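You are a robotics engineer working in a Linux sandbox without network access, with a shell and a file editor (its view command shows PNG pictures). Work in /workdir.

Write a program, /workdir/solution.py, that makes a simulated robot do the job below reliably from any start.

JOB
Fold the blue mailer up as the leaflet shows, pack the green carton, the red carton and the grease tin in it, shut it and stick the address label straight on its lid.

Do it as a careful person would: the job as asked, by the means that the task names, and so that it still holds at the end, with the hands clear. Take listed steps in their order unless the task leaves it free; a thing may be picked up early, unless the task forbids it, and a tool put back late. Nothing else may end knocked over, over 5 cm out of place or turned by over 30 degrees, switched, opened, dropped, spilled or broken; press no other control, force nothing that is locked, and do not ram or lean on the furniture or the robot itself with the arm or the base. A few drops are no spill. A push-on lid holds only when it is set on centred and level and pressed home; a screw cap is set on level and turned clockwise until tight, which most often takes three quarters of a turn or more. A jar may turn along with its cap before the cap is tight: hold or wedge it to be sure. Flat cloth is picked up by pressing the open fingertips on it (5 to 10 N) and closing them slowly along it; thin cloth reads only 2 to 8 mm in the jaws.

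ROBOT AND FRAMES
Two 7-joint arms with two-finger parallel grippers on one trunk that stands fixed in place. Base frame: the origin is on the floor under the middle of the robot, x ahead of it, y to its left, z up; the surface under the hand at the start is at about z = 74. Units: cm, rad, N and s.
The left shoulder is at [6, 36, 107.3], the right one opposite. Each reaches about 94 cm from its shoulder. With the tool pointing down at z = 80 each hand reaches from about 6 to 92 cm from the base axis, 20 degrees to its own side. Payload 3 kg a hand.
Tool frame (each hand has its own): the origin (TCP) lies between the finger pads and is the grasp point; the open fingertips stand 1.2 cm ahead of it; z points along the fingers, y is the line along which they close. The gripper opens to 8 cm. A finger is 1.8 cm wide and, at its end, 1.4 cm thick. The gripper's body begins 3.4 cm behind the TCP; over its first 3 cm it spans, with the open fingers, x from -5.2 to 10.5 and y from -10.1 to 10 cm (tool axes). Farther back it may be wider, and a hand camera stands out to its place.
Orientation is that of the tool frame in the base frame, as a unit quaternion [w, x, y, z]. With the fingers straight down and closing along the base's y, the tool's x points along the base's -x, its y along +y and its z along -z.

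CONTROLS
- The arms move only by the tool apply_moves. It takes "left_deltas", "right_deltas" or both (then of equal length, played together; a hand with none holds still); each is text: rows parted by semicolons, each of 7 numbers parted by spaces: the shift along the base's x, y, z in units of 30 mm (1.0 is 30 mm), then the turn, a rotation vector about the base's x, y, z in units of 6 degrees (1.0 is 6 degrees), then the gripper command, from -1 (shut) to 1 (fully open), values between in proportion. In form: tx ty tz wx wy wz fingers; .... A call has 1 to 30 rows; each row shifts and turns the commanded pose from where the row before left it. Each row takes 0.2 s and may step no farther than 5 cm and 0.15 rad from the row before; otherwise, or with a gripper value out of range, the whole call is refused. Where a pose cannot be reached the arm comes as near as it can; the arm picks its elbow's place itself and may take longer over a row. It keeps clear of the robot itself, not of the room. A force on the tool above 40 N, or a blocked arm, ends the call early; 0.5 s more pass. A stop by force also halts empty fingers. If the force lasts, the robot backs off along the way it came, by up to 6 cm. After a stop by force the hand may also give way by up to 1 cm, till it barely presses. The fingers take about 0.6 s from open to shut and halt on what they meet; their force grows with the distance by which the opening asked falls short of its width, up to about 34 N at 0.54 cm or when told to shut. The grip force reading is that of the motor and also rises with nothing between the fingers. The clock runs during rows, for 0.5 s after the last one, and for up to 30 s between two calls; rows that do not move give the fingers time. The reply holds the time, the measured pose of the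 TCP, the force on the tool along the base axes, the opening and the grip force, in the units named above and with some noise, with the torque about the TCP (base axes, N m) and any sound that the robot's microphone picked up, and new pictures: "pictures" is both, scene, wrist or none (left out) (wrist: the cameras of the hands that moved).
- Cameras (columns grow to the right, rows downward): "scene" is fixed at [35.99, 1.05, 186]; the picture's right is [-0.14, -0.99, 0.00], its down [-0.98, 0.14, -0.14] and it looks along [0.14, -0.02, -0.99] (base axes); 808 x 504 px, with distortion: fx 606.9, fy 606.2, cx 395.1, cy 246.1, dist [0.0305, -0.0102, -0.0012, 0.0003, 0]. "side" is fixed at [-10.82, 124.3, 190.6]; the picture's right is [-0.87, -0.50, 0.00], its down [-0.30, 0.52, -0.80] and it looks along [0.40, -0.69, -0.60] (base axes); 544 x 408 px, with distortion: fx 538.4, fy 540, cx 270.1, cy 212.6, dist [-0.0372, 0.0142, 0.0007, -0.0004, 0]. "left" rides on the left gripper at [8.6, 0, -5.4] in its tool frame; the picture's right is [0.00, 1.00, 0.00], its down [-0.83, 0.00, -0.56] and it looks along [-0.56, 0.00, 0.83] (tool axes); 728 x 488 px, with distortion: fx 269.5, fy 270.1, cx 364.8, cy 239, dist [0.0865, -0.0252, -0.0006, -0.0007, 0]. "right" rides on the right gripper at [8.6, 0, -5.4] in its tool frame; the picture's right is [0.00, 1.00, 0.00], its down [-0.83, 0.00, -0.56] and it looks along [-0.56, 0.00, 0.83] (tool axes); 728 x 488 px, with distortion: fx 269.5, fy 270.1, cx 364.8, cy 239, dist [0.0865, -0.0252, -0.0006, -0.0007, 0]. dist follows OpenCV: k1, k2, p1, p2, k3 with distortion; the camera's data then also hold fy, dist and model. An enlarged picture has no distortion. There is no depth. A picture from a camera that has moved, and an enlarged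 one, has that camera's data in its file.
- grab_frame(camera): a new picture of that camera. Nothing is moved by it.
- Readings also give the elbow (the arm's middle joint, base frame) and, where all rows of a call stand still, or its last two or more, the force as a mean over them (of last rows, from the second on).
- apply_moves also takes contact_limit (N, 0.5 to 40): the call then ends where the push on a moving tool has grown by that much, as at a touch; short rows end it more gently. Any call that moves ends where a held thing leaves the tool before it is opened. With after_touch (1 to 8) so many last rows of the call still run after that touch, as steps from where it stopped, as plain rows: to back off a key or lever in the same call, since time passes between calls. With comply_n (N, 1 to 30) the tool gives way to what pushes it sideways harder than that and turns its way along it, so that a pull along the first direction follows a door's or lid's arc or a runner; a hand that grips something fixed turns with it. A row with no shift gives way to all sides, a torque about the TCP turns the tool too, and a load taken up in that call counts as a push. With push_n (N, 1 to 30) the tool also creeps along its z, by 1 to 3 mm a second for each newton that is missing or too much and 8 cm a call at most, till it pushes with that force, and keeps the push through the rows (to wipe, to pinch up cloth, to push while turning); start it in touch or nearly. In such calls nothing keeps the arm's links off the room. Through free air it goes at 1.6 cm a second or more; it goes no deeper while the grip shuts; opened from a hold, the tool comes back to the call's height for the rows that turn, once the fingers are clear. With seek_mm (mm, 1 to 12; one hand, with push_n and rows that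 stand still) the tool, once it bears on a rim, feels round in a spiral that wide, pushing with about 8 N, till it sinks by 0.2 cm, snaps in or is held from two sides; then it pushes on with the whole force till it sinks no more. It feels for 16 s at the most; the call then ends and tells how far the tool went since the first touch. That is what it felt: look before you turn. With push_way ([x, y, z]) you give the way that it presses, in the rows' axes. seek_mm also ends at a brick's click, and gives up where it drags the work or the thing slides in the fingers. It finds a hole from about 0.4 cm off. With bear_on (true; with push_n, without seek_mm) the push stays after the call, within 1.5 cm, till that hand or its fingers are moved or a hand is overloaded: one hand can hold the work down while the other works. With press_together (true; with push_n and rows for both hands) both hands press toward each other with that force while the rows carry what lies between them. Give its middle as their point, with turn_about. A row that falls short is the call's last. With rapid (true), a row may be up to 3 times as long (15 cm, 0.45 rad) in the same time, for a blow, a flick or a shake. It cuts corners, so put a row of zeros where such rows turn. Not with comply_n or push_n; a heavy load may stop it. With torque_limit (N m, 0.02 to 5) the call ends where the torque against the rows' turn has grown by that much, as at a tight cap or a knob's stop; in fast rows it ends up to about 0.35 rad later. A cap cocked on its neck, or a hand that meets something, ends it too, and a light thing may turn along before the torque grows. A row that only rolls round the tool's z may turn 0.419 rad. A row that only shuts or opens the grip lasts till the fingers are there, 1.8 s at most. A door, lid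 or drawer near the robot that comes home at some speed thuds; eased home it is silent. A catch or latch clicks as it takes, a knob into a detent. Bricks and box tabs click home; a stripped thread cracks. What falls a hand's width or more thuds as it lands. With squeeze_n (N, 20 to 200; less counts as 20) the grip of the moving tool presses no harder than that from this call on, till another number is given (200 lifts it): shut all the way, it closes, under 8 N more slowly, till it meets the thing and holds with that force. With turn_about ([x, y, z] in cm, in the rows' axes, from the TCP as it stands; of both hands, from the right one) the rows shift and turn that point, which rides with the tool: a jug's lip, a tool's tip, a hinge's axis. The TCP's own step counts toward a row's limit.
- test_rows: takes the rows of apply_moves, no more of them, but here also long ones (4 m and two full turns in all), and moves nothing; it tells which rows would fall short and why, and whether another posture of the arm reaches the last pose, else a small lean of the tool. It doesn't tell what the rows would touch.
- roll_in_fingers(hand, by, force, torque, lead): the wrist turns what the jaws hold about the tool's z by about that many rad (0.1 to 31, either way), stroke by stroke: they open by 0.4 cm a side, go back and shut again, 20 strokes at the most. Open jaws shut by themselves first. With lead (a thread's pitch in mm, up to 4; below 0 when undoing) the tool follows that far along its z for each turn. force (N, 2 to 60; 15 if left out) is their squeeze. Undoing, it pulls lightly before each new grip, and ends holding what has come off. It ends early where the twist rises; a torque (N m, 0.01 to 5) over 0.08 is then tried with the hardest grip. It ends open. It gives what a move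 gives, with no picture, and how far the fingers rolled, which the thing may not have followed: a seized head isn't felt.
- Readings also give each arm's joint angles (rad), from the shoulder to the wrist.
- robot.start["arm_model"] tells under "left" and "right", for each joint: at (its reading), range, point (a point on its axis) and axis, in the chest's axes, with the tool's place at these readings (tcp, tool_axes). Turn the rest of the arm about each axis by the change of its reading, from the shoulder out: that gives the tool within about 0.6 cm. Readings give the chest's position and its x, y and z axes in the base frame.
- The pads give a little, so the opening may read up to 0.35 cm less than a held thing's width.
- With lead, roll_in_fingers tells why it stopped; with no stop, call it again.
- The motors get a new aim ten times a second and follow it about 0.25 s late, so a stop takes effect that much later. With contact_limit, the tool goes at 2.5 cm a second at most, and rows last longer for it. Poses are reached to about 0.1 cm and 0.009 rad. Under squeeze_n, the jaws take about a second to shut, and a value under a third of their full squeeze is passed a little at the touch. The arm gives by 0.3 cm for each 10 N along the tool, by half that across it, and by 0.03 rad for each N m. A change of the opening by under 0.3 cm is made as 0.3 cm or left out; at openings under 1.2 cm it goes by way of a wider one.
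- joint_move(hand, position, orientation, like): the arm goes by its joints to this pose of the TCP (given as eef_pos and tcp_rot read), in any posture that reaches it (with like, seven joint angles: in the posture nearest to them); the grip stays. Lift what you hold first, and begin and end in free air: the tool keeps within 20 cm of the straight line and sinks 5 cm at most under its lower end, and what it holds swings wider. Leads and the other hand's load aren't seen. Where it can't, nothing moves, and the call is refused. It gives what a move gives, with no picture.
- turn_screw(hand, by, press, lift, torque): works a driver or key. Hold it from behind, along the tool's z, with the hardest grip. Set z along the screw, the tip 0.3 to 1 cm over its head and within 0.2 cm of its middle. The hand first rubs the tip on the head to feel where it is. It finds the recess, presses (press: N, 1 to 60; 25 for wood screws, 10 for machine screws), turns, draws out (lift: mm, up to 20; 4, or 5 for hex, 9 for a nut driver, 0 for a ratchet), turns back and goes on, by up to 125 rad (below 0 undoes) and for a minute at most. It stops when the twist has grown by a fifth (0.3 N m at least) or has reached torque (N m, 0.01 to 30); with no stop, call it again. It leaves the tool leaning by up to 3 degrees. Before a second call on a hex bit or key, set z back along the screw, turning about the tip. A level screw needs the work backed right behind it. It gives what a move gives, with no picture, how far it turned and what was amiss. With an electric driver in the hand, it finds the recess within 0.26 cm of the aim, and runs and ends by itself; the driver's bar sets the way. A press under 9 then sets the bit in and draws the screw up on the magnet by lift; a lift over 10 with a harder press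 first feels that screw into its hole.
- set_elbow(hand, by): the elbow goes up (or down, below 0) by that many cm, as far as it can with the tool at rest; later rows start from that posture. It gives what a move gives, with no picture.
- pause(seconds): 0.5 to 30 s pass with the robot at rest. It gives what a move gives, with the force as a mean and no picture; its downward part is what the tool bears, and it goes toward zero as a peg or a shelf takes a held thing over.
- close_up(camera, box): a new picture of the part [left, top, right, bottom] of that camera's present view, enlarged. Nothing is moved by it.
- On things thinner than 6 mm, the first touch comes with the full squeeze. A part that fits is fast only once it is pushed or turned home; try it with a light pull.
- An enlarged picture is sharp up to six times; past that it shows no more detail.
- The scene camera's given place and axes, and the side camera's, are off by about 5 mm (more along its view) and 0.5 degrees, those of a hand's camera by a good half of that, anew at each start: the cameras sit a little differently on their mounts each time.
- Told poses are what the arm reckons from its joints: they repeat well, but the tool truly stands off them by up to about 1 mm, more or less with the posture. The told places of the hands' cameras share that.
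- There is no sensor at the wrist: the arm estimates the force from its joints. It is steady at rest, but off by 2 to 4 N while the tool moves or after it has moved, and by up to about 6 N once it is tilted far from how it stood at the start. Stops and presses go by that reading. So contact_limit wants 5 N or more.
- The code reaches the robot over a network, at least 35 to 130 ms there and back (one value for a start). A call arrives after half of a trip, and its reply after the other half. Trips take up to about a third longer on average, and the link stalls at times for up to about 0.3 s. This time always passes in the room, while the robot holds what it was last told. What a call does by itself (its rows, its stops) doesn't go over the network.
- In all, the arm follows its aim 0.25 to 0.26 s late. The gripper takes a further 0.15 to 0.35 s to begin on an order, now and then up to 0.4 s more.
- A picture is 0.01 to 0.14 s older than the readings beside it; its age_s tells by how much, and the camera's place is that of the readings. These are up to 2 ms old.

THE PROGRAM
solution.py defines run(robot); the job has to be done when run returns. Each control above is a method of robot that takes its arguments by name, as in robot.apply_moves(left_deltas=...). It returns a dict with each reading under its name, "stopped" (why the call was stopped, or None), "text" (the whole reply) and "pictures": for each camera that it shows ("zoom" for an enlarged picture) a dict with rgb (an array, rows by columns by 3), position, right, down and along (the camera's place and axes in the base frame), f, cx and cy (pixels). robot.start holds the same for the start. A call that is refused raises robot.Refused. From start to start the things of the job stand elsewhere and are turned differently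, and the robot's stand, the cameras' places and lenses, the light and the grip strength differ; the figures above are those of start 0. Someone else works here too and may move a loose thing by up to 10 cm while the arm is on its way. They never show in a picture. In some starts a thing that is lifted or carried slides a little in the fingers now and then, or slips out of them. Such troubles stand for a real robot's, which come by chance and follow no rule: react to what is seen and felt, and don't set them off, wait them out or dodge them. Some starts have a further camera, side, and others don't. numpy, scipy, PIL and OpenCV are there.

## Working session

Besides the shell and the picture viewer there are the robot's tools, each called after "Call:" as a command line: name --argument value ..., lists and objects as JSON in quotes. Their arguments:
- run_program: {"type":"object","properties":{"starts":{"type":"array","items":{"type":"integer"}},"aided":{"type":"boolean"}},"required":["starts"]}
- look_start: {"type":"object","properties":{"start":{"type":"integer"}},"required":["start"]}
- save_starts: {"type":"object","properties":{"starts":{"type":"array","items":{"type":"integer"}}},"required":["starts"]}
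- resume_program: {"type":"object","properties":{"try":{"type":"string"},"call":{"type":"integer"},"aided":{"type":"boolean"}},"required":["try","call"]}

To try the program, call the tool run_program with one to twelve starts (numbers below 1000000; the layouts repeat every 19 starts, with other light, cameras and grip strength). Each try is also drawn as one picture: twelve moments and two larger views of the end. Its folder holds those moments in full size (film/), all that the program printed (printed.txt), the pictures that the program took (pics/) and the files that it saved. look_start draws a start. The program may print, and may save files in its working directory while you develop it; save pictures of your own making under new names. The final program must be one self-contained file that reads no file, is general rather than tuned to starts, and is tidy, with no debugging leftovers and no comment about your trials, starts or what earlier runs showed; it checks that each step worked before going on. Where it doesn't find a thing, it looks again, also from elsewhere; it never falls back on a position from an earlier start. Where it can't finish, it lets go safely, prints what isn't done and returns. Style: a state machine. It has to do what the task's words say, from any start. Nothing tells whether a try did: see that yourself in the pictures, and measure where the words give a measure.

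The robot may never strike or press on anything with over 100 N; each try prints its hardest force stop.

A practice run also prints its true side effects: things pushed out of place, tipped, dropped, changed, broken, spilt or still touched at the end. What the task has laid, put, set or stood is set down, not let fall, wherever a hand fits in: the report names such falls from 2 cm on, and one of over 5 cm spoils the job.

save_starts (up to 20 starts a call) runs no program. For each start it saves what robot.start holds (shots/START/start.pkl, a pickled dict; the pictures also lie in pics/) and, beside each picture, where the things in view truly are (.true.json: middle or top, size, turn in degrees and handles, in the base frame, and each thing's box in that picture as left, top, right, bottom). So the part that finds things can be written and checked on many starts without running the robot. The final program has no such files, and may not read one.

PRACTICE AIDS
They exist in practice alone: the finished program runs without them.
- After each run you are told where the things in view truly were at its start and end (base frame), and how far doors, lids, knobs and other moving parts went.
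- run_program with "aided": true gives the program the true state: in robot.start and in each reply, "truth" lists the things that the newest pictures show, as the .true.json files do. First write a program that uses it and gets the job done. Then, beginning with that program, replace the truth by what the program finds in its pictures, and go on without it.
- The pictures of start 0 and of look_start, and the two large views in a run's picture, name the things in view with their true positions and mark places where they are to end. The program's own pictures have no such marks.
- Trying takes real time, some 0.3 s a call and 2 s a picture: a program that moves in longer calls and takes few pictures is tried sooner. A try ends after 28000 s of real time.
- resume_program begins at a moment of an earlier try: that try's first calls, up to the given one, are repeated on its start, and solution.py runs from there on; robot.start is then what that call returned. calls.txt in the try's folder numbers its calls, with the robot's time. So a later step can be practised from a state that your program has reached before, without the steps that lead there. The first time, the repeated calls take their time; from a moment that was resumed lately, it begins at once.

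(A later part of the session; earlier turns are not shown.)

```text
truly, at the end (base frame, cm): blue mailer middle [56.1, 0.2, 74.1], turned -91.0 degrees; green carton middle [56.5, -2.9, 75.1], turned 179.0 degrees; blue mailer inside top [56.5, 0.2, 74.3], turned -91.0 degrees; red carton middle [56.7, 3.1, 75.1], turned 179.0 degrees; grease tin middle [55.8, 0.1, 76.7], turned -99.0 degrees; address label middle [56.2, -1.7, 81.0], turned -90.0 degrees; label feeder middle [52.4, -30.7, 77.7], turned -97.0 degrees; order board middle [59.7, 41.2, 74.4], turned 82.0 degrees; teal swim shirt middle [68.7, -52.9, 77.2], its own corners (two of the hem, then the upper outer ends) [[76.6, -52.5, 74.1], [69.4, -53.3, 74.1], [63.8, -43.1, 74.1], [74.2, -60.6, 74.1]], the middle of its top edge [60.3, -50.7, 74.5], 21% lying open; blue mailer left wall top middle [56.2, 9.7, 81.1], turned to 81.2 degrees (shut 90.0, open 0.0); blue mailer right wall top middle [55.9, -9.3, 81.1], turned to 82.0 degrees (shut 90.0, open 0.0); orange towel middle [64.8, 61.0, 75.9], its own corners [[61.8, 56.2, 74.3], [56.2, 64.6, 74.3], [59.7, 65.9, 78.0], [77.1, 52.5, 74.3]], 36% lying open; blue mailer left outer wall middle [56.2, 10.0, 77.6], turned to 89.7 degrees (shut 90.0, open 0.0); blue mailer right outer wall middle [55.9, -9.7, 77.6], turned to 89.7 degrees (shut 90.0, open 0.0); blue mailer left inner wall middle [56.2, 9.3, 77.8], turned to 98.2 degrees (shut 90.0, open 0.0); blue mailer left back ear middle [59.3, 9.6, 77.4], turned to 89.5 degrees (shut 90.0, open 0.0)
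truly, parts that move: blue mailer right lid wing turns from 90 (shut) to 0 (open) degrees: 0 at the start, 0 to 158.3 on the way, 90.2 at the end; blue mailer right back ear turns from 90 (shut) to 0 (open) degrees: 0 at the start, -1.2 to 143.4 on the way, 89.5 at the end; blue mailer left inner wall turns from 90 (shut) to 0 (open) degrees: 0 at the start, 0 to 108.7 on the way, 98.2 at the end; blue mailer lid turns from 90 (shut) to 0 (open) degrees: -0 at the start, -2.4 to 91.5 on the way, 91.5 at the end; blue mailer left wall top turns from 90 (shut) to 0 (open) degrees: 0 at the start, -0.5 to 97.8 on the way, 81.2 at the end; blue mailer back wall turns from 90 (shut) to 0 (open) degrees: -0 at the start, -0 to 91.1 on the way, 90.9 at the end; blue mailer right outer wall turns from 90 (shut) to 0 (open) degrees: -0 at the start, -0 to 90.4 on the way, 89.7 at the end; blue mailer tuck flap turns from 90 (shut) to 0 (open) degrees: -0 at the start, -0 to 119 on the way, 88.1 at the end

start 120: the program ran to its end; ended at 737 s after 394 calls; force stops 0; side effects: none; picture: runs/149_start120/film.png
truly, at the start (base frame, cm): blue mailer middle [56.3, 16.5, 74.1], turned -111.0 degrees; green carton middle [83.4, 45.8, 75.6], turned -93.0 degrees; blue mailer inside top [56.7, 16.4, 74.3], turned -111.0 degrees; red carton middle [75.6, 46.2, 75.6], turned -93.0 degrees; grease tin middle [68.0, 46.6, 75.6], turned -93.0 degrees; address label middle [63.2, -23.8, 81.5], turned -121.0 degrees; blue mailer left front ear middle [52.3, 30.9, 74.1], turned to -0.0 degrees (shut 90.0, open 0.0); blue mailer right wall top middle [50.2, 0.6, 74.1], turned to 0.0 degrees (shut 90.0, open 0.0); blue mailer right inner wall middle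 [48.9, -2.9, 74.1], turned to 0.0 degrees (shut 90.0, open 0.0); blue mailer right outer wall middle [51.6, 4.1, 74.1], turned to -0.0 degrees (shut 90.0, open 0.0); blue mailer right front ear middle [43.7, 8.5, 74.1], turned to -0.0 degrees (shut 90.0, open 0.0); blue mailer right back ear middle [60.4, 2.1, 74.1], turned to 0.0 degrees (shut 90.0, open 0.0); blue mailer left inner wall middle [63.8, 35.9, 74.1], turned to 0.0 degrees (shut 90.0, open 0.0); blue mailer left wall top middle [62.5, 32.4, 74.1], turned to 0.0 degrees (shut 90.0, open 0.0); blue mailer left outer wall middle [61.1, 28.9, 74.1], turned to -0.0 degrees (shut 90.0, open 0.0); blue mailer front wall middle [47.9, 19.8, 74.1], turned to 0.0 degrees (shut 90.0, open 0.0)
truly, at the end (base frame, cm): blue mailer middle [56.6, 0.0, 74.1], turned -91.0 degrees; green carton middle [57.2, -3.1, 75.1], turned -1.0 degrees; blue mailer inside top [57.0, 0.0, 74.3], turned -91.0 degrees; red carton middle [57.2, 2.9, 75.1], turned 0.0 degrees; grease tin middle [56.7, -0.1, 76.7], turned 87.0 degrees; address label middle [56.8, -2.1, 81.0], turned -90.0 degrees; label feeder middle [66.8, -26.1, 77.7], turned -121.0 degrees; order board middle [75.4, 46.2, 74.4], turned -93.0 degrees; blue mailer left wall top middle [56.7, 9.5, 81.1], turned to 82.2 degrees (shut 90.0, open 0.0); blue mailer right wall top middle [56.5, -9.5, 81.1], turned to 81.1 degrees (shut 90.0, open 0.0); teal swim shirt middle [83.7, -47.9, 77.2], its own corners (two of the hem, then the upper outer ends) [[91.6, -47.5, 74.1], [84.4, -48.3, 74.1], [78.8, -38.1, 74.1], [89.2, -55.6, 74.1]], the middle of its top edge [75.3, -45.7, 74.5], 21% lying open; blue mailer left outer wall middle [56.7, 9.8, 77.6], turned to 89.6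 degrees (shut 90.0, open 0.0); blue mailer right outer wall middle [56.5, -9.9, 77.6], turned to 89.7 degrees (shut 90.0, open 0.0); blue mailer left inner wall middle [56.7, 9.1, 77.7], turned to 97.2 degrees (shut 90.0, open 0.0); blue mailer left back ear middle [59.8, 9.5, 77.4], turned to 89.5 degrees (shut 90.0, open 0.0); blue mailer left lid wing middle [56.8, 8.5, 78.3], turned to 93.9 degrees (shut 90.0, open 0.0)
truly, parts that move: blue mailer left front ear turns from 90 (shut) to 0 (open) degrees: -0 at the start, -24.7 to 132.7 on the way, 89.5 at the end; blue mailer right wall top turns from 90 (shut) to 0 (open) degrees: 0 at the start, 0 to 97.6 on the way, 81.1 at the end; blue mailer right inner wall turns from 90 (shut) to 0 (open) degrees: 0 at the start, 0 to 108.2 on the way, 98.2 at the end; blue mailer right outer wall turns from 90 (shut) to 0 (open) degrees: -0 at the start, -0 to 90.3 on the way, 89.7 at the end; blue mailer right front ear turns from 90 (shut) to 0 (open) degrees: -0 at the start, -24.7 to 131.8 on the way, 89.5 at the end; blue mailer right back ear turns from 90 (shut) to 0 (open) degrees: 0 at the start, -1.2 to 143.7 on the way, 89.5 at the end; blue mailer left inner wall turns from 90 (shut) to 0 (open) degrees: 0 at the start, 0 to 107.9 on the way, 97.2 at the end; blue mailer left wall top turns from 90 (shut) to 0 (open) degrees: 0 at the start, -0.5 to 97.8 on the way, 82.2 at the end
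```

View /workdir/runs/149_start109/film.png

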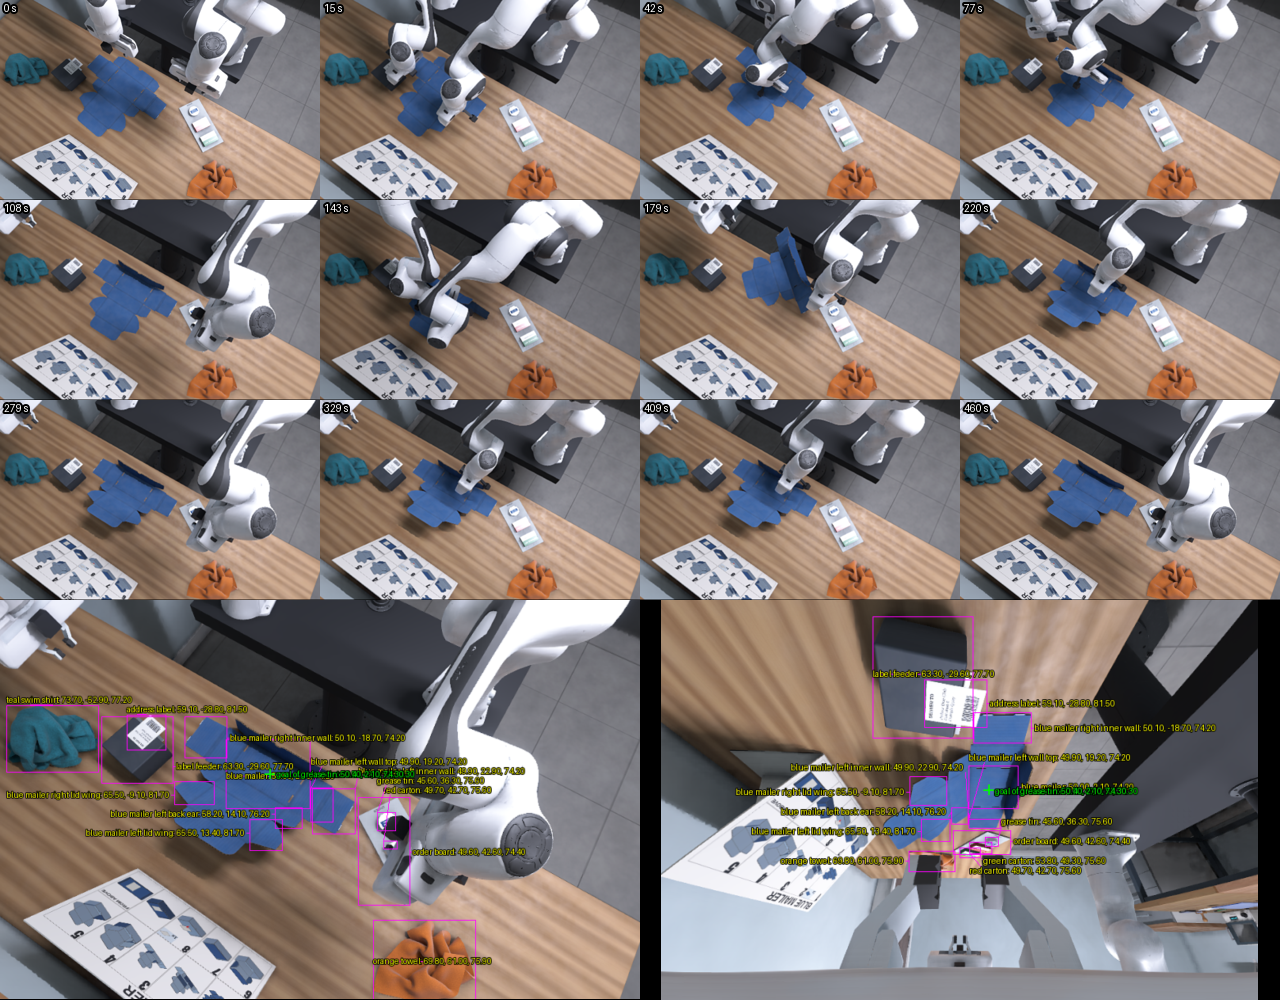

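```bash
cd /workdir; sed -n 30,100p runs/149_start109/calls.txt | awk '{printf "%s:%s:%s ", $1,$2,substr($4,1,5)}'; echo; ls runs/149_start109/pics | grep zoom.png | tr '\n' ' '
```

```text
30:76.9:apply 31:80.2:apply 32:83.5:joint 33:83.7:close 34:83.9:grab_ 35:84.0:grab_ 36:87.7:apply 37:87.8:close 38:88.0:grab_ 39:88.2:grab_ 40:92.4:apply 41:93.9:apply 42:95.1:apply 43:100.6:apply 44:101.4:apply 45:102.7:apply 46:104.5:apply 47:107.7:apply 48:107.8:close 49:108.0:grab_ 50:108.1:grab_ 51:112.0:apply 52:112.1:close 53:112.3:grab_ 54:112.4:grab_ 55:117.2:apply 56:121.0:apply 57:127.2:apply 58:131.9:apply 59:142.5:pause 60:144.8:apply 61:150.4:apply 62:153.8:apply 63:157.0:apply 64:159.0:apply 65:160.9:apply 66:167.5:apply 67:169.4:apply 68:172.8:apply 69:174.5:apply 70:176.1:apply 71:178.5:apply 72:181.1:apply 73:182.7:apply 74:182.8:close 75:183.0:grab_ 76:183.2:grab_ 77:191.0:apply 78:191.2:close 79:191.4:grab_ 80:191.5:grab_ 81:196.0:apply 82:198.0:apply 83:201.1:apply 84:206.5:apply 85:207.4:apply 86:208.8:apply 87:210.6:apply 88:213.2:apply 89:213.4:close 90:213.5:grab_ 91:213.7:grab_ 92:220.4:apply 93:220.5:close 94:220.7:grab_ 95:220.8:grab_ 96:225.0:apply 97:226.2:pause 98:228.0:apply 99:229.3:apply 100:231.7:apply 
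010_zoom.png 012_zoom.png 022_zoom.png 027_zoom.png 043_zoom.png 047_zoom.png 061_zoom.png 065_zoom.png 094_zoom.png 099_zoom.png 111_zoom.png 116_zoom.png 127_zoom.png 131_zoom.png 142_zoom.png 147_zoom.png 159_zoom.png 163_zoom.png 174_zoom.png 178_zoom.png 189_zoom.png 193_zoom.png 204_zoom.png 208_zoom.png 219_zoom.png 223_zoom.png 234_zoom.png 238_zoom.png 249_zoom.png 253_zoom.png 264_zoom.png 268_zoom.png 279_zoom.png 283_zoom.png 294_zoom.png 
```

```bash
cd /workdir/dev; ./mk.sh 90_dev.py 91_truth.py
```

```text
(no output)
```

Call:
run_program --starts '[109,115,118,114]' --aided true

```text
start 109: the program ran to its end; ended at 464 s after 261 calls; force stops 1, the hardest at 40 N; side effects: none; picture: runs/150_start109/film.png
truly, at the start (base frame, cm): blue mailer middle [51.8, -2.1, 74.1], turned -97.0 degrees; green carton middle [53.8, 49.3, 75.6], turned -32.0 degrees; blue mailer inside top [52.2, -2.1, 74.3], turned -97.0 degrees; red carton middle [49.7, 42.7, 75.6], turned -32.0 degrees; grease tin middle [45.6, 36.3, 75.6], turned -32.0 degrees; address label middle [59.1, -28.8, 81.5], turned -100.0 degrees; blue mailer front wall middle [42.8, -1.0, 74.1], turned to 0.0 degrees (shut 90.0, open 0.0); blue mailer right front ear middle [41.5, -13.0, 74.1], turned to -0.0 degrees (shut 90.0, open 0.0); blue mailer right outer wall middle [50.3, -15.3, 74.1], turned to -0.0 degrees (shut 90.0, open 0.0); blue mailer back wall middle [60.9, -3.1, 74.1], turned to -0.0 degrees (shut 90.0, open 0.0); order board middle [49.6, 42.5, 74.4], turned -32.0 degrees; blue mailer left inner wall middle [54.2, 18.6, 74.1], turned to 0.0 degrees (shut 90.0, open 0.0); blue mailer left front ear middle [44.3, 10.9, 74.1], turned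 to -0.0 degrees (shut 90.0, open 0.0); blue mailer right wall top middle [49.9, -19.1, 74.1], turned to 0.0 degrees (shut 90.0, open 0.0); blue mailer left outer wall middle [53.3, 11.1, 74.1], turned to -0.0 degrees (shut 90.0, open 0.0); blue mailer right back ear middle [59.3, -15.0, 74.1], turned to 0.0 degrees (shut 90.0, open 0.0)
truly, at the end (base frame, cm): blue mailer middle [50.6, 2.6, 74.2], turned -90.0 degrees; green carton middle [53.8, 49.3, 75.6], turned -32.0 degrees; blue mailer inside top [51.0, 2.6, 74.3], turned -90.0 degrees; red carton middle [49.7, 42.7, 75.6], turned -32.0 degrees; grease tin middle [45.6, 36.3, 75.6], turned -32.0 degrees; address label middle [59.1, -28.8, 81.5], turned -100.0 degrees; label feeder middle [63.3, -29.6, 77.7], turned -100.0 degrees; order board middle [49.6, 42.5, 74.4], turned -32.0 degrees; blue mailer left lid wing middle [66.1, 14.0, 81.6], turned to 0.3 degrees (shut 90.0, open 0.0); blue mailer left inner wall middle [50.5, 23.4, 74.2], turned to 0.1 degrees (shut 90.0, open 0.0); teal swim shirt middle [73.7, -52.9, 77.2], its own corners (two of the hem, then the upper outer ends) [[81.6, -52.5, 74.1], [74.4, -53.3, 74.1], [68.8, -43.1, 74.1], [79.2, -60.6, 74.1]], the middle of its top edge [65.3, -50.7, 74.5], 21% lying open; blue mailer left wall top middle [50.5, 19.7, 74.2], turned to -0.0 degrees (shut 90.0, open 0.0); blue mailer left back ear middle [58.8, 14.7, 76.2], turned to 0.1 degrees (shut 90.0, open 0.0); blue mailer right inner wall middle [50.7, -18.2, 74.2], turned to -0.0 degrees (shut 90.0, open 0.0); blue mailer right lid wing middle [66.2, -8.6, 81.7], turned to 1.1 degrees (shut 90.0, open 0.0); blue mailer left front ear middle [44.1, 14.6, 77.4], turned to -11.2 degrees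 (shut 90.0, open 0.0)
truly, parts that move: blue mailer front wall turns from 90 (shut) to 0 (open) degrees: 0 at the start, 0 to 145.5 on the way, 84.6 at the end; blue mailer right front ear turns from 90 (shut) to 0 (open) degrees: -0 at the start, -24.8 to -0 on the way, -11.2 at the end; blue mailer right outer wall turns from 90 (shut) to 0 (open) degrees: -0 at the start, -0.5 to 2 on the way, 0.4 at the end; blue mailer back wall turns from 90 (shut) to 0 (open) degrees: -0 at the start, -0 to 100.6 on the way, 37.3 at the end; blue mailer left inner wall turns from 90 (shut) to 0 (open) degrees: 0 at the start, 0 to 0.3 on the way, 0.1 at the end; blue mailer left front ear turns from 90 (shut) to 0 (open) degrees: -0 at the start, -24.8 to -0 on the way, -11.2 at the end; blue mailer right wall top turns from 90 (shut) to 0 (open) degrees: 0 at the start, 0 to 0 on the way, -0 at the end; blue mailer left outer wall turns from 90 (shut) to 0 (open) degrees: -0 at the start, -0 to 0.2 on the way, 0.2 at the end
back_wall: stopped in row 15 (left hand): the force on the tool passed its limit at 40 N (the readings are from after the stop); the commanded pose is now the measured one
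back_wall: the mailer is not in the left hand
back_wall: the mailer is not in the left hand
back_wall: the mailer is not in the left hand
back_wall: the mailer is not in the left hand
back_wall: the mailer is not in the left hand
back_wall: the mailer is not in the left hand
back_wall: the mailer is not in the left hand
back_wall: the mailer is not in the left hand
back_wall: the mailer is not in the left hand
back_wall: the mailer is not in the left hand
back_wall: the mailer is not in the left hand
back_wall: the mailer is not in the left hand
Not done: fold the mailer, pack the green carton, pack the red carton, pack the grease tin, shut the lid, stick the label

start 115: the program ran to its end; ended at 761 s after 407 calls; force stops 0; side effects: none; picture: runs/150_start115/film.png
truly, at the start (base frame, cm): blue mailer middle [43.3, -1.0, 74.1], turned -92.0 degrees; green carton middle [49.1, 29.9, 75.6], turned -87.0 degrees; blue mailer inside top [43.7, -1.0, 74.3], turned -92.0 degrees; red carton middle [41.3, 29.6, 75.6], turned -87.0 degrees; grease tin middle [33.7, 29.2, 75.6], turned -87.0 degrees; address label middle [39.4, -39.8, 81.5], turned -73.0 degrees; blue mailer right lid wing middle [60.9, -13.0, 74.1], turned to 0.0 degrees (shut 90.0, open 0.0); blue mailer right back ear middle [51.8, -13.4, 74.1], turned to 0.0 degrees (shut 90.0, open 0.0); blue mailer lid middle [61.3, -1.8, 74.1], turned to -0.0 degrees (shut 90.0, open 0.0); blue mailer tuck flap middle [69.9, -2.2, 74.1], turned to -0.0 degrees (shut 90.0, open 0.0); blue mailer back wall middle [52.4, -1.4, 74.1], turned to -0.0 degrees (shut 90.0, open 0.0); order board middle [41.1, 29.6, 74.4], turned -87.0 degrees; blue mailer right outer wall middle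 [42.8, -14.3, 74.1], turned to -0.0 degrees (shut 90.0, open 0.0); blue mailer right wall top middle [42.6, -18.1, 74.1], turned to 0.0 degrees (shut 90.0, open 0.0); blue mailer left inner wall middle [44.2, 19.8, 74.1], turned to 0.0 degrees (shut 90.0, open 0.0); blue mailer right inner wall middle [42.4, -21.8, 74.1], turned to 0.0 degrees (shut 90.0, open 0.0)
truly, at the end (base frame, cm): blue mailer middle [55.8, 0.0, 74.1], turned -88.0 degrees; green carton middle [56.7, -2.9, 75.1], turned 2.0 degrees; blue mailer inside top [56.2, 0.0, 74.3], turned -88.0 degrees; red carton middle [56.4, 3.0, 75.1], turned 2.0 degrees; grease tin middle [55.7, 0.0, 76.7], turned 95.0 degrees; address label middle [56.2, -2.0, 81.0], turned -89.0 degrees; label feeder middle [43.7, -39.0, 77.7], turned -77.0 degrees; orange towel middle [59.7, 51.0, 75.9], its own corners [[56.8, 46.2, 74.3], [51.1, 54.6, 74.3], [54.7, 55.9, 78.0], [72.1, 42.6, 74.3]], 36% lying open; order board middle [41.1, 29.6, 74.4], turned -87.0 degrees; blue mailer left wall top middle [55.4, 9.5, 81.1], turned to 87.0 degrees (shut 90.0, open 0.0); blue mailer right wall top middle [56.1, -9.5, 81.0], turned to 92.6 degrees (shut 90.0, open 0.0); teal swim shirt middle [63.7, -62.9, 77.2], its own corners (two of the hem, then the upper outer ends) [[71.6, -62.4, 74.1], [64.4, -63.3, 74.1], [58.8, -53.1, 74.1], [69.2, -70.6, 74.1]], the middle of its top edge [55.3, -60.7, 74.5], 21% lying open; blue mailer right outer wall middle [56.1, -9.8, 77.6], turned to 89.6 degrees (shut 90.0, open 0.0); blue mailer left outer wall middle [55.4, 9.9, 77.6], turned to 89.6 degrees (shut 90.0, open 0.0); blue mailer left back ear middle [58.5, 9.6, 77.4], turned to 89.5 degrees (shut 90.0, open 0.0); blue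 mailer right back ear middle [59.2, -9.4, 77.4], turned to 89.5 degrees (shut 90.0, open 0.0)
truly, parts that move: blue mailer right lid wing turns from 90 (shut) to 0 (open) degrees: 0 at the start, 0 to 158.1 on the way, 92.9 at the end; blue mailer right back ear turns from 90 (shut) to 0 (open) degrees: 0 at the start, -1.2 to 145.4 on the way, 89.5 at the end; blue mailer lid turns from 90 (shut) to 0 (open) degrees: -0 at the start, -2.2 to 91.5 on the way, 91.5 at the end; blue mailer tuck flap turns from 90 (shut) to 0 (open) degrees: -0 at the start, -0 to 118.1 on the way, 88.1 at the end; blue mailer back wall turns from 90 (shut) to 0 (open) degrees: -0 at the start, -0 to 91.1 on the way, 90.9 at the end; blue mailer right outer wall turns from 90 (shut) to 0 (open) degrees: -0 at the start, -0 to 90.4 on the way, 89.6 at the end; blue mailer right wall top turns from 90 (shut) to 0 (open) degrees: 0 at the start, 0 to 98.1 on the way, 92.6 at the end; blue mailer left inner wall turns from 90 (shut) to 0 (open) degrees: 0 at the start, 0 to 113.2 on the way, 92.4 at the end

start 118: the program ran to its end; ended at 872 s after 510 calls; force stops 0; side effects: none; picture: runs/150_start118/film.png
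truly, at the start (base frame, cm): blue mailer middle [41.6, -3.1, 74.1], turned -74.0 degrees; green carton middle [48.9, 30.4, 75.6], turned 96.0 degrees; blue mailer inside top [42.0, -3.0, 74.3], turned -74.0 degrees; red carton middle [56.7, 31.2, 75.6], turned 96.0 degrees; grease tin middle [64.2, 32.0, 75.6], turned 96.0 degrees; address label middle [45.9, -39.8, 81.5], turned -90.0 degrees; blue mailer right lid wing middle [62.1, -8.8, 74.1], turned to 0.0 degrees (shut 90.0, open 0.0); order board middle [56.9, 31.3, 74.4], turned 96.0 degrees; blue mailer right back ear middle [53.6, -12.1, 74.1], turned to 0.0 degrees (shut 90.0, open 0.0); blue mailer left lid wing middle [55.8, 12.8, 74.1], turned to 0.0 degrees (shut 90.0, open 0.0); blue mailer left back ear middle [46.9, 11.0, 74.1], turned to 0.0 degrees (shut 90.0, open 0.0); blue mailer left inner wall middle [35.8, 16.9, 74.1], turned to 0.0 degrees (shut 90.0, open 0.0); blue mailer lid middle [59.0, 2.0, 74.1], turned to -0.0 degrees (shut 90.0, open 0.0); blue mailer left wall top middle [36.8, 13.3, 74.1], turned to 0.0 degrees (shut 90.0, open 0.0); blue mailer tuck flap middle [67.2, 4.4, 74.1], turned to -0.0 degrees (shut 90.0, open 0.0); blue mailer right wall top middle [46.5, -19.5, 74.1], turned to 0.0 degrees (shut 90.0, open 0.0)
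truly, at the end (base frame, cm): blue mailer middle [55.6, -0.3, 74.1], turned -92.0 degrees; green carton middle [56.2, -3.2, 75.1], turned 177.0 degrees; blue mailer inside top [56.0, -0.3, 74.3], turned -92.0 degrees; red carton middle [56.4, 2.7, 75.1], turned 177.0 degrees; grease tin middle [55.4, -0.2, 76.7], turned -87.0 degrees; address label middle [55.8, -2.3, 81.0], turned -92.0 degrees; label feeder middle [50.2, -39.8, 77.7], turned -90.0 degrees; order board middle [56.9, 31.3, 74.4], turned 96.0 degrees; orange towel middle [64.8, 51.0, 75.9], its own corners [[61.8, 46.2, 74.3], [56.2, 54.6, 74.3], [59.7, 55.9, 78.0], [77.1, 42.5, 74.3]], 36% lying open; blue mailer right wall top middle [55.2, -9.8, 81.1], turned to 85.7 degrees (shut 90.0, open 0.0); blue mailer left wall top middle [55.9, 9.2, 81.1], turned to 85.2 degrees (shut 90.0, open 0.0); teal swim shirt middle [68.7, -62.9, 77.2], its own corners (two of the hem, then the upper outer ends) [[76.6, -62.5, 74.1], [69.4, -63.3, 74.1], [63.8, -53.1, 74.1], [74.2, -70.6, 74.1]], the middle of its top edge [60.3, -60.7, 74.5], 21% lying open; blue mailer right outer wall middle [55.2, -10.1, 77.6], turned to 89.6 degrees (shut 90.0, open 0.0); blue mailer right back ear middle [58.3, -9.9, 77.4], turned to 89.5 degrees (shut 90.0, open 0.0); blue mailer left outer wall middle [56.0, 9.6, 77.6], turned to 89.6 degrees (shut 90.0, open 0.0); blue mailer right lid wing middle [55.4, -8.9, 78.3], turned to 92.2 degrees (shut 90.0, open 0.0)
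truly, parts that move: blue mailer right lid wing turns from 90 (shut) to 0 (open) degrees: 0 at the start, 0 to 158 on the way, 92.2 at the end; blue mailer right back ear turns from 90 (shut) to 0 (open) degrees: 0 at the start, -1.2 to 146 on the way, 89.5 at the end; blue mailer left lid wing turns from 90 (shut) to 0 (open) degrees: 0 at the start, 0 to 159.2 on the way, 93.9 at the end; blue mailer left back ear turns from 90 (shut) to 0 (open) degrees: 0 at the start, -2.9 to 139.7 on the way, 89.5 at the end; blue mailer left inner wall turns from 90 (shut) to 0 (open) degrees: 0 at the start, 0 to 109.7 on the way, 94.2 at the end; blue mailer lid turns from 90 (shut) to 0 (open) degrees: -0 at the start, -2 to 91.5 on the way, 91.4 at the end; blue mailer left wall top turns from 90 (shut) to 0 (open) degrees: 0 at the start, -0.5 to 98.4 on the way, 85.2 at the end; blue mailer tuck flap turns from 90 (shut) to 0 (open) degrees: -0 at the start, -0 to 119 on the way, 88.2 at the end
take_up: the grease tin does not stay in sight and in place

start 114: the program ran to its end; ended at 749 s after 392 calls; force stops 0; side effects: none; picture: runs/150_start114/film.png
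truly, at the start (base frame, cm): blue mailer middle [46.0, 2.8, 74.1], turned -73.0 degrees; green carton middle [63.1, 35.1, 75.6], turned -100.0 degrees; blue mailer inside top [46.3, 2.9, 74.3], turned -73.0 degrees; red carton middle [55.4, 36.4, 75.6], turned -100.0 degrees; grease tin middle [47.9, 37.7, 75.6], turned -100.0 degrees; address label middle [48.1, -36.6, 81.5], turned -85.0 degrees; order board middle [55.2, 36.5, 74.4], turned -100.0 degrees; blue mailer right back ear middle [58.1, -6.0, 74.1], turned to 0.0 degrees (shut 90.0, open 0.0); blue mailer right lid wing middle [66.5, -2.6, 74.1], turned to 0.0 degrees (shut 90.0, open 0.0); blue mailer right inner wall middle [52.2, -17.1, 74.1], turned to 0.0 degrees (shut 90.0, open 0.0); blue mailer right wall top middle [51.1, -13.6, 74.1], turned to 0.0 degrees (shut 90.0, open 0.0); blue mailer right outer wall middle [49.9, -9.9, 74.1], turned to -0.0 degrees (shut 90.0, open 0.0); blue mailer left inner wall middle [39.8, 22.6, 74.1], turned to 0.0 degrees (shut 90.0, open 0.0); blue mailer left wall top middle [40.9, 19.1, 74.1], turned to 0.0 degrees (shut 90.0, open 0.0); orange towel middle [64.7, 56.0, 75.9], its own corners [[61.8, 51.2, 74.3], [56.1, 59.6, 74.3], [59.7, 60.9, 78.0], [77.1, 47.6, 74.3]], 36% lying open; blue mailer left back ear middle [50.9, 16.9, 74.1], turned to 0.0 degrees (shut 90.0, open 0.0)
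truly, at the end (base frame, cm): blue mailer middle [56.7, 0.0, 74.1], turned -93.0 degrees; green carton middle [57.4, -3.0, 75.1], turned -5.0 degrees; blue mailer inside top [57.1, 0.0, 74.3], turned -93.0 degrees; red carton middle [57.7, 3.0, 75.1], turned -3.0 degrees; grease tin middle [56.9, 0.0, 76.7], turned 77.0 degrees; address label middle [56.6, -1.9, 81.0], turned -93.0 degrees; label feeder middle [52.4, -36.2, 77.7], turned -85.0 degrees; order board middle [55.2, 36.5, 74.4], turned -100.0 degrees; orange towel middle [64.7, 56.0, 75.9], its own corners [[61.8, 51.2, 74.3], [56.1, 59.6, 74.3], [59.7, 60.9, 78.0], [77.1, 47.6, 74.3]], 36% lying open; teal swim shirt middle [68.7, -57.9, 77.2], its own corners (two of the hem, then the upper outer ends) [[76.6, -57.4, 74.1], [69.4, -58.3, 74.1], [63.8, -48.1, 74.1], [74.2, -65.6, 74.1]], the middle of its top edge [60.3, -55.7, 74.5], 21% lying open; blue mailer left wall top middle [57.1, 9.5, 81.1], turned to 82.1 degrees (shut 90.0, open 0.0); blue mailer right wall top middle [56.2, -9.5, 81.1], turned to 82.1 degrees (shut 90.0, open 0.0); blue mailer left outer wall middle [57.2, 9.9, 77.6], turned to 89.7 degrees (shut 90.0, open 0.0); blue mailer right outer wall middle [56.2, -9.8, 77.6], turned to 89.7 degrees (shut 90.0, open 0.0); blue mailer left inner wall middle [57.1, 9.1, 77.7], turned to 97.2 degrees (shut 90.0, open 0.0); blue mailer left front ear middle [54.0, 9.7, 77.5], turned to 89.5 degrees (shut 90.0, open 0.0)
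truly, parts that move: blue mailer right back ear turns from 90 (shut) to 0 (open) degrees: 0 at the start, -1.2 to 146.2 on the way, 89.5 at the end; blue mailer right lid wing turns from 90 (shut) to 0 (open) degrees: 0 at the start, 0 to 159.3 on the way, 91.5 at the end; blue mailer right inner wall turns from 90 (shut) to 0 (open) degrees: 0 at the start, 0 to 107.1 on the way, 97.3 at the end; blue mailer right wall top turns from 90 (shut) to 0 (open) degrees: 0 at the start, 0 to 98.2 on the way, 82.1 at the end; blue mailer right outer wall turns from 90 (shut) to 0 (open) degrees: -0 at the start, -0 to 90.4 on the way, 89.7 at the end; blue mailer left inner wall turns from 90 (shut) to 0 (open) degrees: 0 at the start, 0 to 109.3 on the way, 97.2 at the end; blue mailer left wall top turns from 90 (shut) to 0 (open) degrees: 0 at the start, -0.6 to 94.4 on the way, 82.1 at the end; blue mailer left back ear turns from 90 (shut) to 0 (open) degrees: 0 at the start, -3 to 139.1 on the way, 89.5 at the end
```

```bash
cd /workdir; grep -v "^STATE\|^CAL" runs/150_start109/log.txt | awk '/== back_wall/{f=1} f' | head -72 | cut -c1-250
```

```text
== back_wall call 50
#51 t=114 approach:1430 | l e0.04 F3,1,2 o3.99 el14,30 
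      LOOK approach:1431<take_front_wall:1451<back_wall:1562 [50.55, 2.45, -89.94] d=0.01 s=0.90 ERR=0.20 | 
#55 t=119 take_front_wall:1452 | l e0.01 F4,1,1 o0.27 el21,25 
#56 t=122 start_back_crease:1586 | r e0.03 F1,-1,1 o0.00 el30,-28 
#57 t=129 start_back_crease:1587 | r e0.56 F-1,-2,11 o0.00 el33,-27 
#58 t=133 start_back_crease:1588 | l e0.11 F1,2,0 o0.27 el33,27 
#59 t=144 pause 
#60 t=146 start_back_crease:1592 | l e0.05 F2,0,-2 o0.27 el23,27 
#61 t=151 start_back_crease:1593 | r e0.07 F0,0,-1 o0.00 el24,-30 
#62 t=154 back_wall:1566 | l e0.02 F2,0,2 o0.27 el21,25 
#63 t=158 back_wall:1569 | r e0.09 F3,1,0 o0.00 el33,-25 
#64 t=160 leave_front_wall:1458 | l e0.05 F3,0,-1 o3.49 el21,25 
#65 t=162 leave_front_wall:1461 | l e0.05 F4,0,-1 o3.49 el13,30 
#66 t=168 back_wall:1573 | l e0.53 F0,3,13 o7.98 el25,26 
#67 t=170 back_wall:1573 | l e0.82 F-4,5,22 o7.98 el25,26 
#68 t=174 back_wall:1574 | r e13.04 F1,-1,-1 o0.00 el14,-30 stopped in row 15 (left hand): the force on the tool passed its limit at 40 N (the readings are the left forearm leant on something, up to 20 N
TROUBLE stopped in row 15 (left hand): the force on the tool passed its limit at 40 N (the readings are from after the stop); the commanded pose is now the measured one
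== recover call 68
#69 t=175 withdraw:2047 | l e0.05 F1,1,3 o7.98 el25,26 | r e0.15 F2,-1,-1 o1.99 el14,-30 
#70 t=177 withdraw:2047 | l e0.09 F2,1,0 o7.98 el19,29 | r e0.20 F0,0,-1 o1.99 el12,-31 
#71 t=179 withdraw:2047 | l e0.15 F3,1,0 o7.98 el9,37 | r e0.17 F1,2,-1 o1.99 el0,-37 
#72 t=182 withdraw:2050 | l e0.07 F3,2,1 o7.98 el12,38 | r e0.18 F0,0,0 o1.99 el12,-37 
#73 t=183 stand_back:1422 | l e0.03 F3,2,0 o7.98 el12,38 | r e0.14 F1,0,0 o1.99 el12,-37 
      LOOK stand_back:1424<recover:2026 [36.55, 9.82, -135.2] d=23.72 s=0.90 ERR=0.78 floor=43 B=43 lid=-1 F=85(85) | 
== square_up call 76
#77 t=190 approach:1430 | l e0.06 F2,1,2 o3.99 el18,23 
      LOOK approach:1431<take_front_wall:1451<square_up:1553 [36.55, 9.86, -135.27] d=0.06 s=0.72 ERR=0.14 | 
#81 t=195 take_front_wall:1452 | l e0.03 F2,0,2 o0.27 el18,23 
#82 t=197 carry:1478 | l e0.10 F2,0,0 o0.27 el12,31 
#83 t=201 carry:1481 | l e0.10 F3,1,-2 o0.27 el16,23 
#84 t=206 carry:1484 | l e0.16 F4,-1,0 o0.27 el18,21 stopped in row 24 (left hand): the force on the tool changed by as much as was asked; the comma
#85 t=210 carry:1486 | l e0.06 F4,0,0 o0.27 el18,20 
#86 t=212 leave_front_wall:1458 | l e0.05 F4,0,0 o3.49 el18,20 
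#87 t=214 leave_front_wall:1461 | l e0.11 F3,0,-1 o3.49 el13,28 
#88 t=216 stand_back:1422 | l e0.07 F4,1,-1 o3.49 el12,39 | r e0.08 F0,0,0 o1.99 el12,-37 
      LOOK stand_back:1424<square_up:1556 [50.6, 2.49, -89.67] d=0.19 s=0.65 ERR=0.55 floor=34 B=72 F=52 | 
== square_up call 91
== back_wall call 91
#92 t=223 approach:1430 | l e0.08 F2,0,-1 o3.99 el15,32 
      LOOK approach:1431<take_front_wall:1451<back_wall:1562 [50.59, 2.5, -89.64] d=0.01 s=0.61 ERR=1.57 | F=85 B=37
#96 t=228 take_front_wall:1452 | l e0.09 F3,-1,0 o0.00 el20,33 
TROUBLE the mailer is not in the left hand
== recover call 96
#97 t=231 withdraw:2047 | l e0.01 F3,0,0 o1.99 el20,33 
#98 t=232 withdraw:2047 | l e0.06 F4,0,-3 o1.99 el16,32 
#99 t=234 withdraw:2047 | l e0.08 F4,0,0 o1.99 el0,27 
#100 t=237 withdraw:2050 | l e0.20 F1,0,0 o1.99 el12,36 | r e0.06 F1,0,-1 o1.99 el12,-37 
#101 t=238 stand_back:1422 | l e0.15 F2,0,0 o1.99 el12,36 | r e0.05 F1,0,-2 o1.99 el12,-37 
      LOOK stand_back:1424<recover:2026 [50.58, 2.49, -89.66] d=0.02 s=0.64 ERR=0.35 floor=35 B=72 lid=-0 F=52 | 
== square_up call 104
== back_wall call 104
#105 t=243 approach:1430 | l e0.17 F4,1,1 o3.99 el15,32 
      LOOK approach:1431<take_front_wall:1451<back_wall:1562 [50.59, 2.5, -89.64] d=0.02 s=0.61 ERR=1.58 | F=85 B=37
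#109 t=248 take_front_wall:1452 | l e0.16 F2,1,1 o0.00 el20,33 
TROUBLE the mailer is not in the left hand
== recover call 109
#110 t=251 withdraw:2047 | l e0.00 F2,1,1 o1.99 el20,33 
#111 t=252 withdraw:2047 | l e0.05 F4,-1,-1 o1.99 el17,33 
#112 t=254 withdraw:2047 | l e0.08 F2,0,-1 o1.99 el0,26 
#113 t=257 withdraw:2050 | l e0.12 F4,1,-1 o1.99 el12,35 | r e0.04 F2,0,-1 o1.99 el12,-37 
#114 t=258 stand_back:1422 | l e0.12 F4,1,-1 o1.99 el12,36 | r e0.08 F2,0,0 o1.99 el12,-37 
      LOOK stand_back:1424<recover:2026 [50.6, 2.5, -89.66] d=0.02 s=0.64 ERR=0.36 floor=34 B=72 lid=-0 F=52 | 
== square_up call 117
== back_wall call 117
#118 t=263 approach:1430 | l e0.14 F3,0,0 o3.99 el16,34 
      LOOK approach:1431<take_front_wall:1451<back_wall:1562 [50.59, 2.49, -89.63] d=0.01 s=0.61 ERR=1.58 | F=85 B=37
#122 t=268 take_front_wall:1452 | l e0.16 F1,-1,0 o0.00 el21,35 
TROUBLE the mailer is not in the left hand
== recover call 122
#123 t=271 withdraw:2047 | l e0.00 F1,-1,0 o1.99 el21,35 
#124 t=272 withdraw:2047 | l e0.07 F3,-1,-3 o1.99 el18,35 
```

```bash
cd /workdir; ls; ls dev dev/f; wc -l dev/f/*.py; cat dev/mk.sh
```

```text
__pycache__
dev
pics
runs
shots
solution.py
start0
v
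dev:
b.sh
base.py
benches.pkl
c1.py
c2.py
c3.py
c4.py
c5.py
c6.py
c7.py
c_lab.py
c_lab2.py
c_lab3.py
d1.py
d2.py
e1.py
e10.py
e11.py
e12.py
e13.py
e14.py
e15.py
e16.py
e17.py
e18.py
e19.py
e2.py
e20.py
e21.py
e22.py
e23.py
e24.py
e25.py
e26.py
e27.py
e28.py
e29.py
e3.py
e30.py
e31.py
e32.py
e33.py
e34.py
e35.py
e36.py
e37.py
e38.py
e39.py
e4.py
e40.py
e5.py
e6.py
e7.py
e8.py
e9.py
ed.py
ev.sh
f
f_ctx10
f_ctx11
f_ctx14a
f_ctx14b
f_ctx17
f_ctx18
f_ctx19
fake.py
fallback1.py
final2.py
final3.py
final4.py
final5.py
final6.py
flip.pkl
g1.py
g2.py
g3.py
g4.py
g5.py
geo.py
geo1.py
hyp_green.pkl
hyp_red.pkl
k1.py
k10.py
k2.py
k3.py
k4.py
k5.py
k6.py
k7.py
k8.py
k9.py
kin.py
last.sh
lay.py
layouts.py
lg.sh
lh.sh
lib.py
looks.py
mk.sh
mont.py
old_30_eyes.py
p1.py
p2.py
p3.py
p4.py
p5.py
p6.py
plan.py
res.py
set_address.pkl
set_grease.pkl
set_green.pkl
set_red.pkl
single.pkl
st.py
t1.py
t10.py
t11.py
t12.py
t13.py
t14.py
t15.py
t16.py
t17.py
t18.py
t19.py
t2.py
t20.py
t21.py
t22.py
t23.py
t24.py
t25.py
t26.py
t27.py
t28.py
t29.py
t3.py
t30.py
t4.py
t40.py
t41.py
t42.py
t5.py
t6.py
t7.py
t8.py
t9.py
tinset.py
vis.py

dev/f:
00_head.py
10_arms.py
20_card.py
30_sight.py
32_eyes.py
34_eyes.py
40_bench.py
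50_moves.py
60_job.py
90_dev.py
91_truth.py
92_res.py
93_drop.py
94_stop.py
95_blind.py
x1.py
x2.py
x3.py
   143 dev/f/00_head.py
   175 dev/f/10_arms.py
    87 dev/f/20_card.py
   286 dev/f/30_sight.py
   183 dev/f/32_eyes.py
   198 dev/f/34_eyes.py
    87 dev/f/40_bench.py
   188 dev/f/50_moves.py
   715 dev/f/60_job.py
    79 dev/f/90_dev.py
    55 dev/f/91_truth.py
    32 dev/f/92_res.py
    21 dev/f/93_drop.py
     1 dev/f/94_stop.py
    12 dev/f/95_blind.py
    17 dev/f/x1.py
    18 dev/f/x2.py
    17 dev/f/x3.py
  2314 total
#!/bin/bash
cd /workdir/dev/f; cat [0-6]*.py "$@" > /workdir/solution.py; python3 -m py_compile /workdir/solution.py
```

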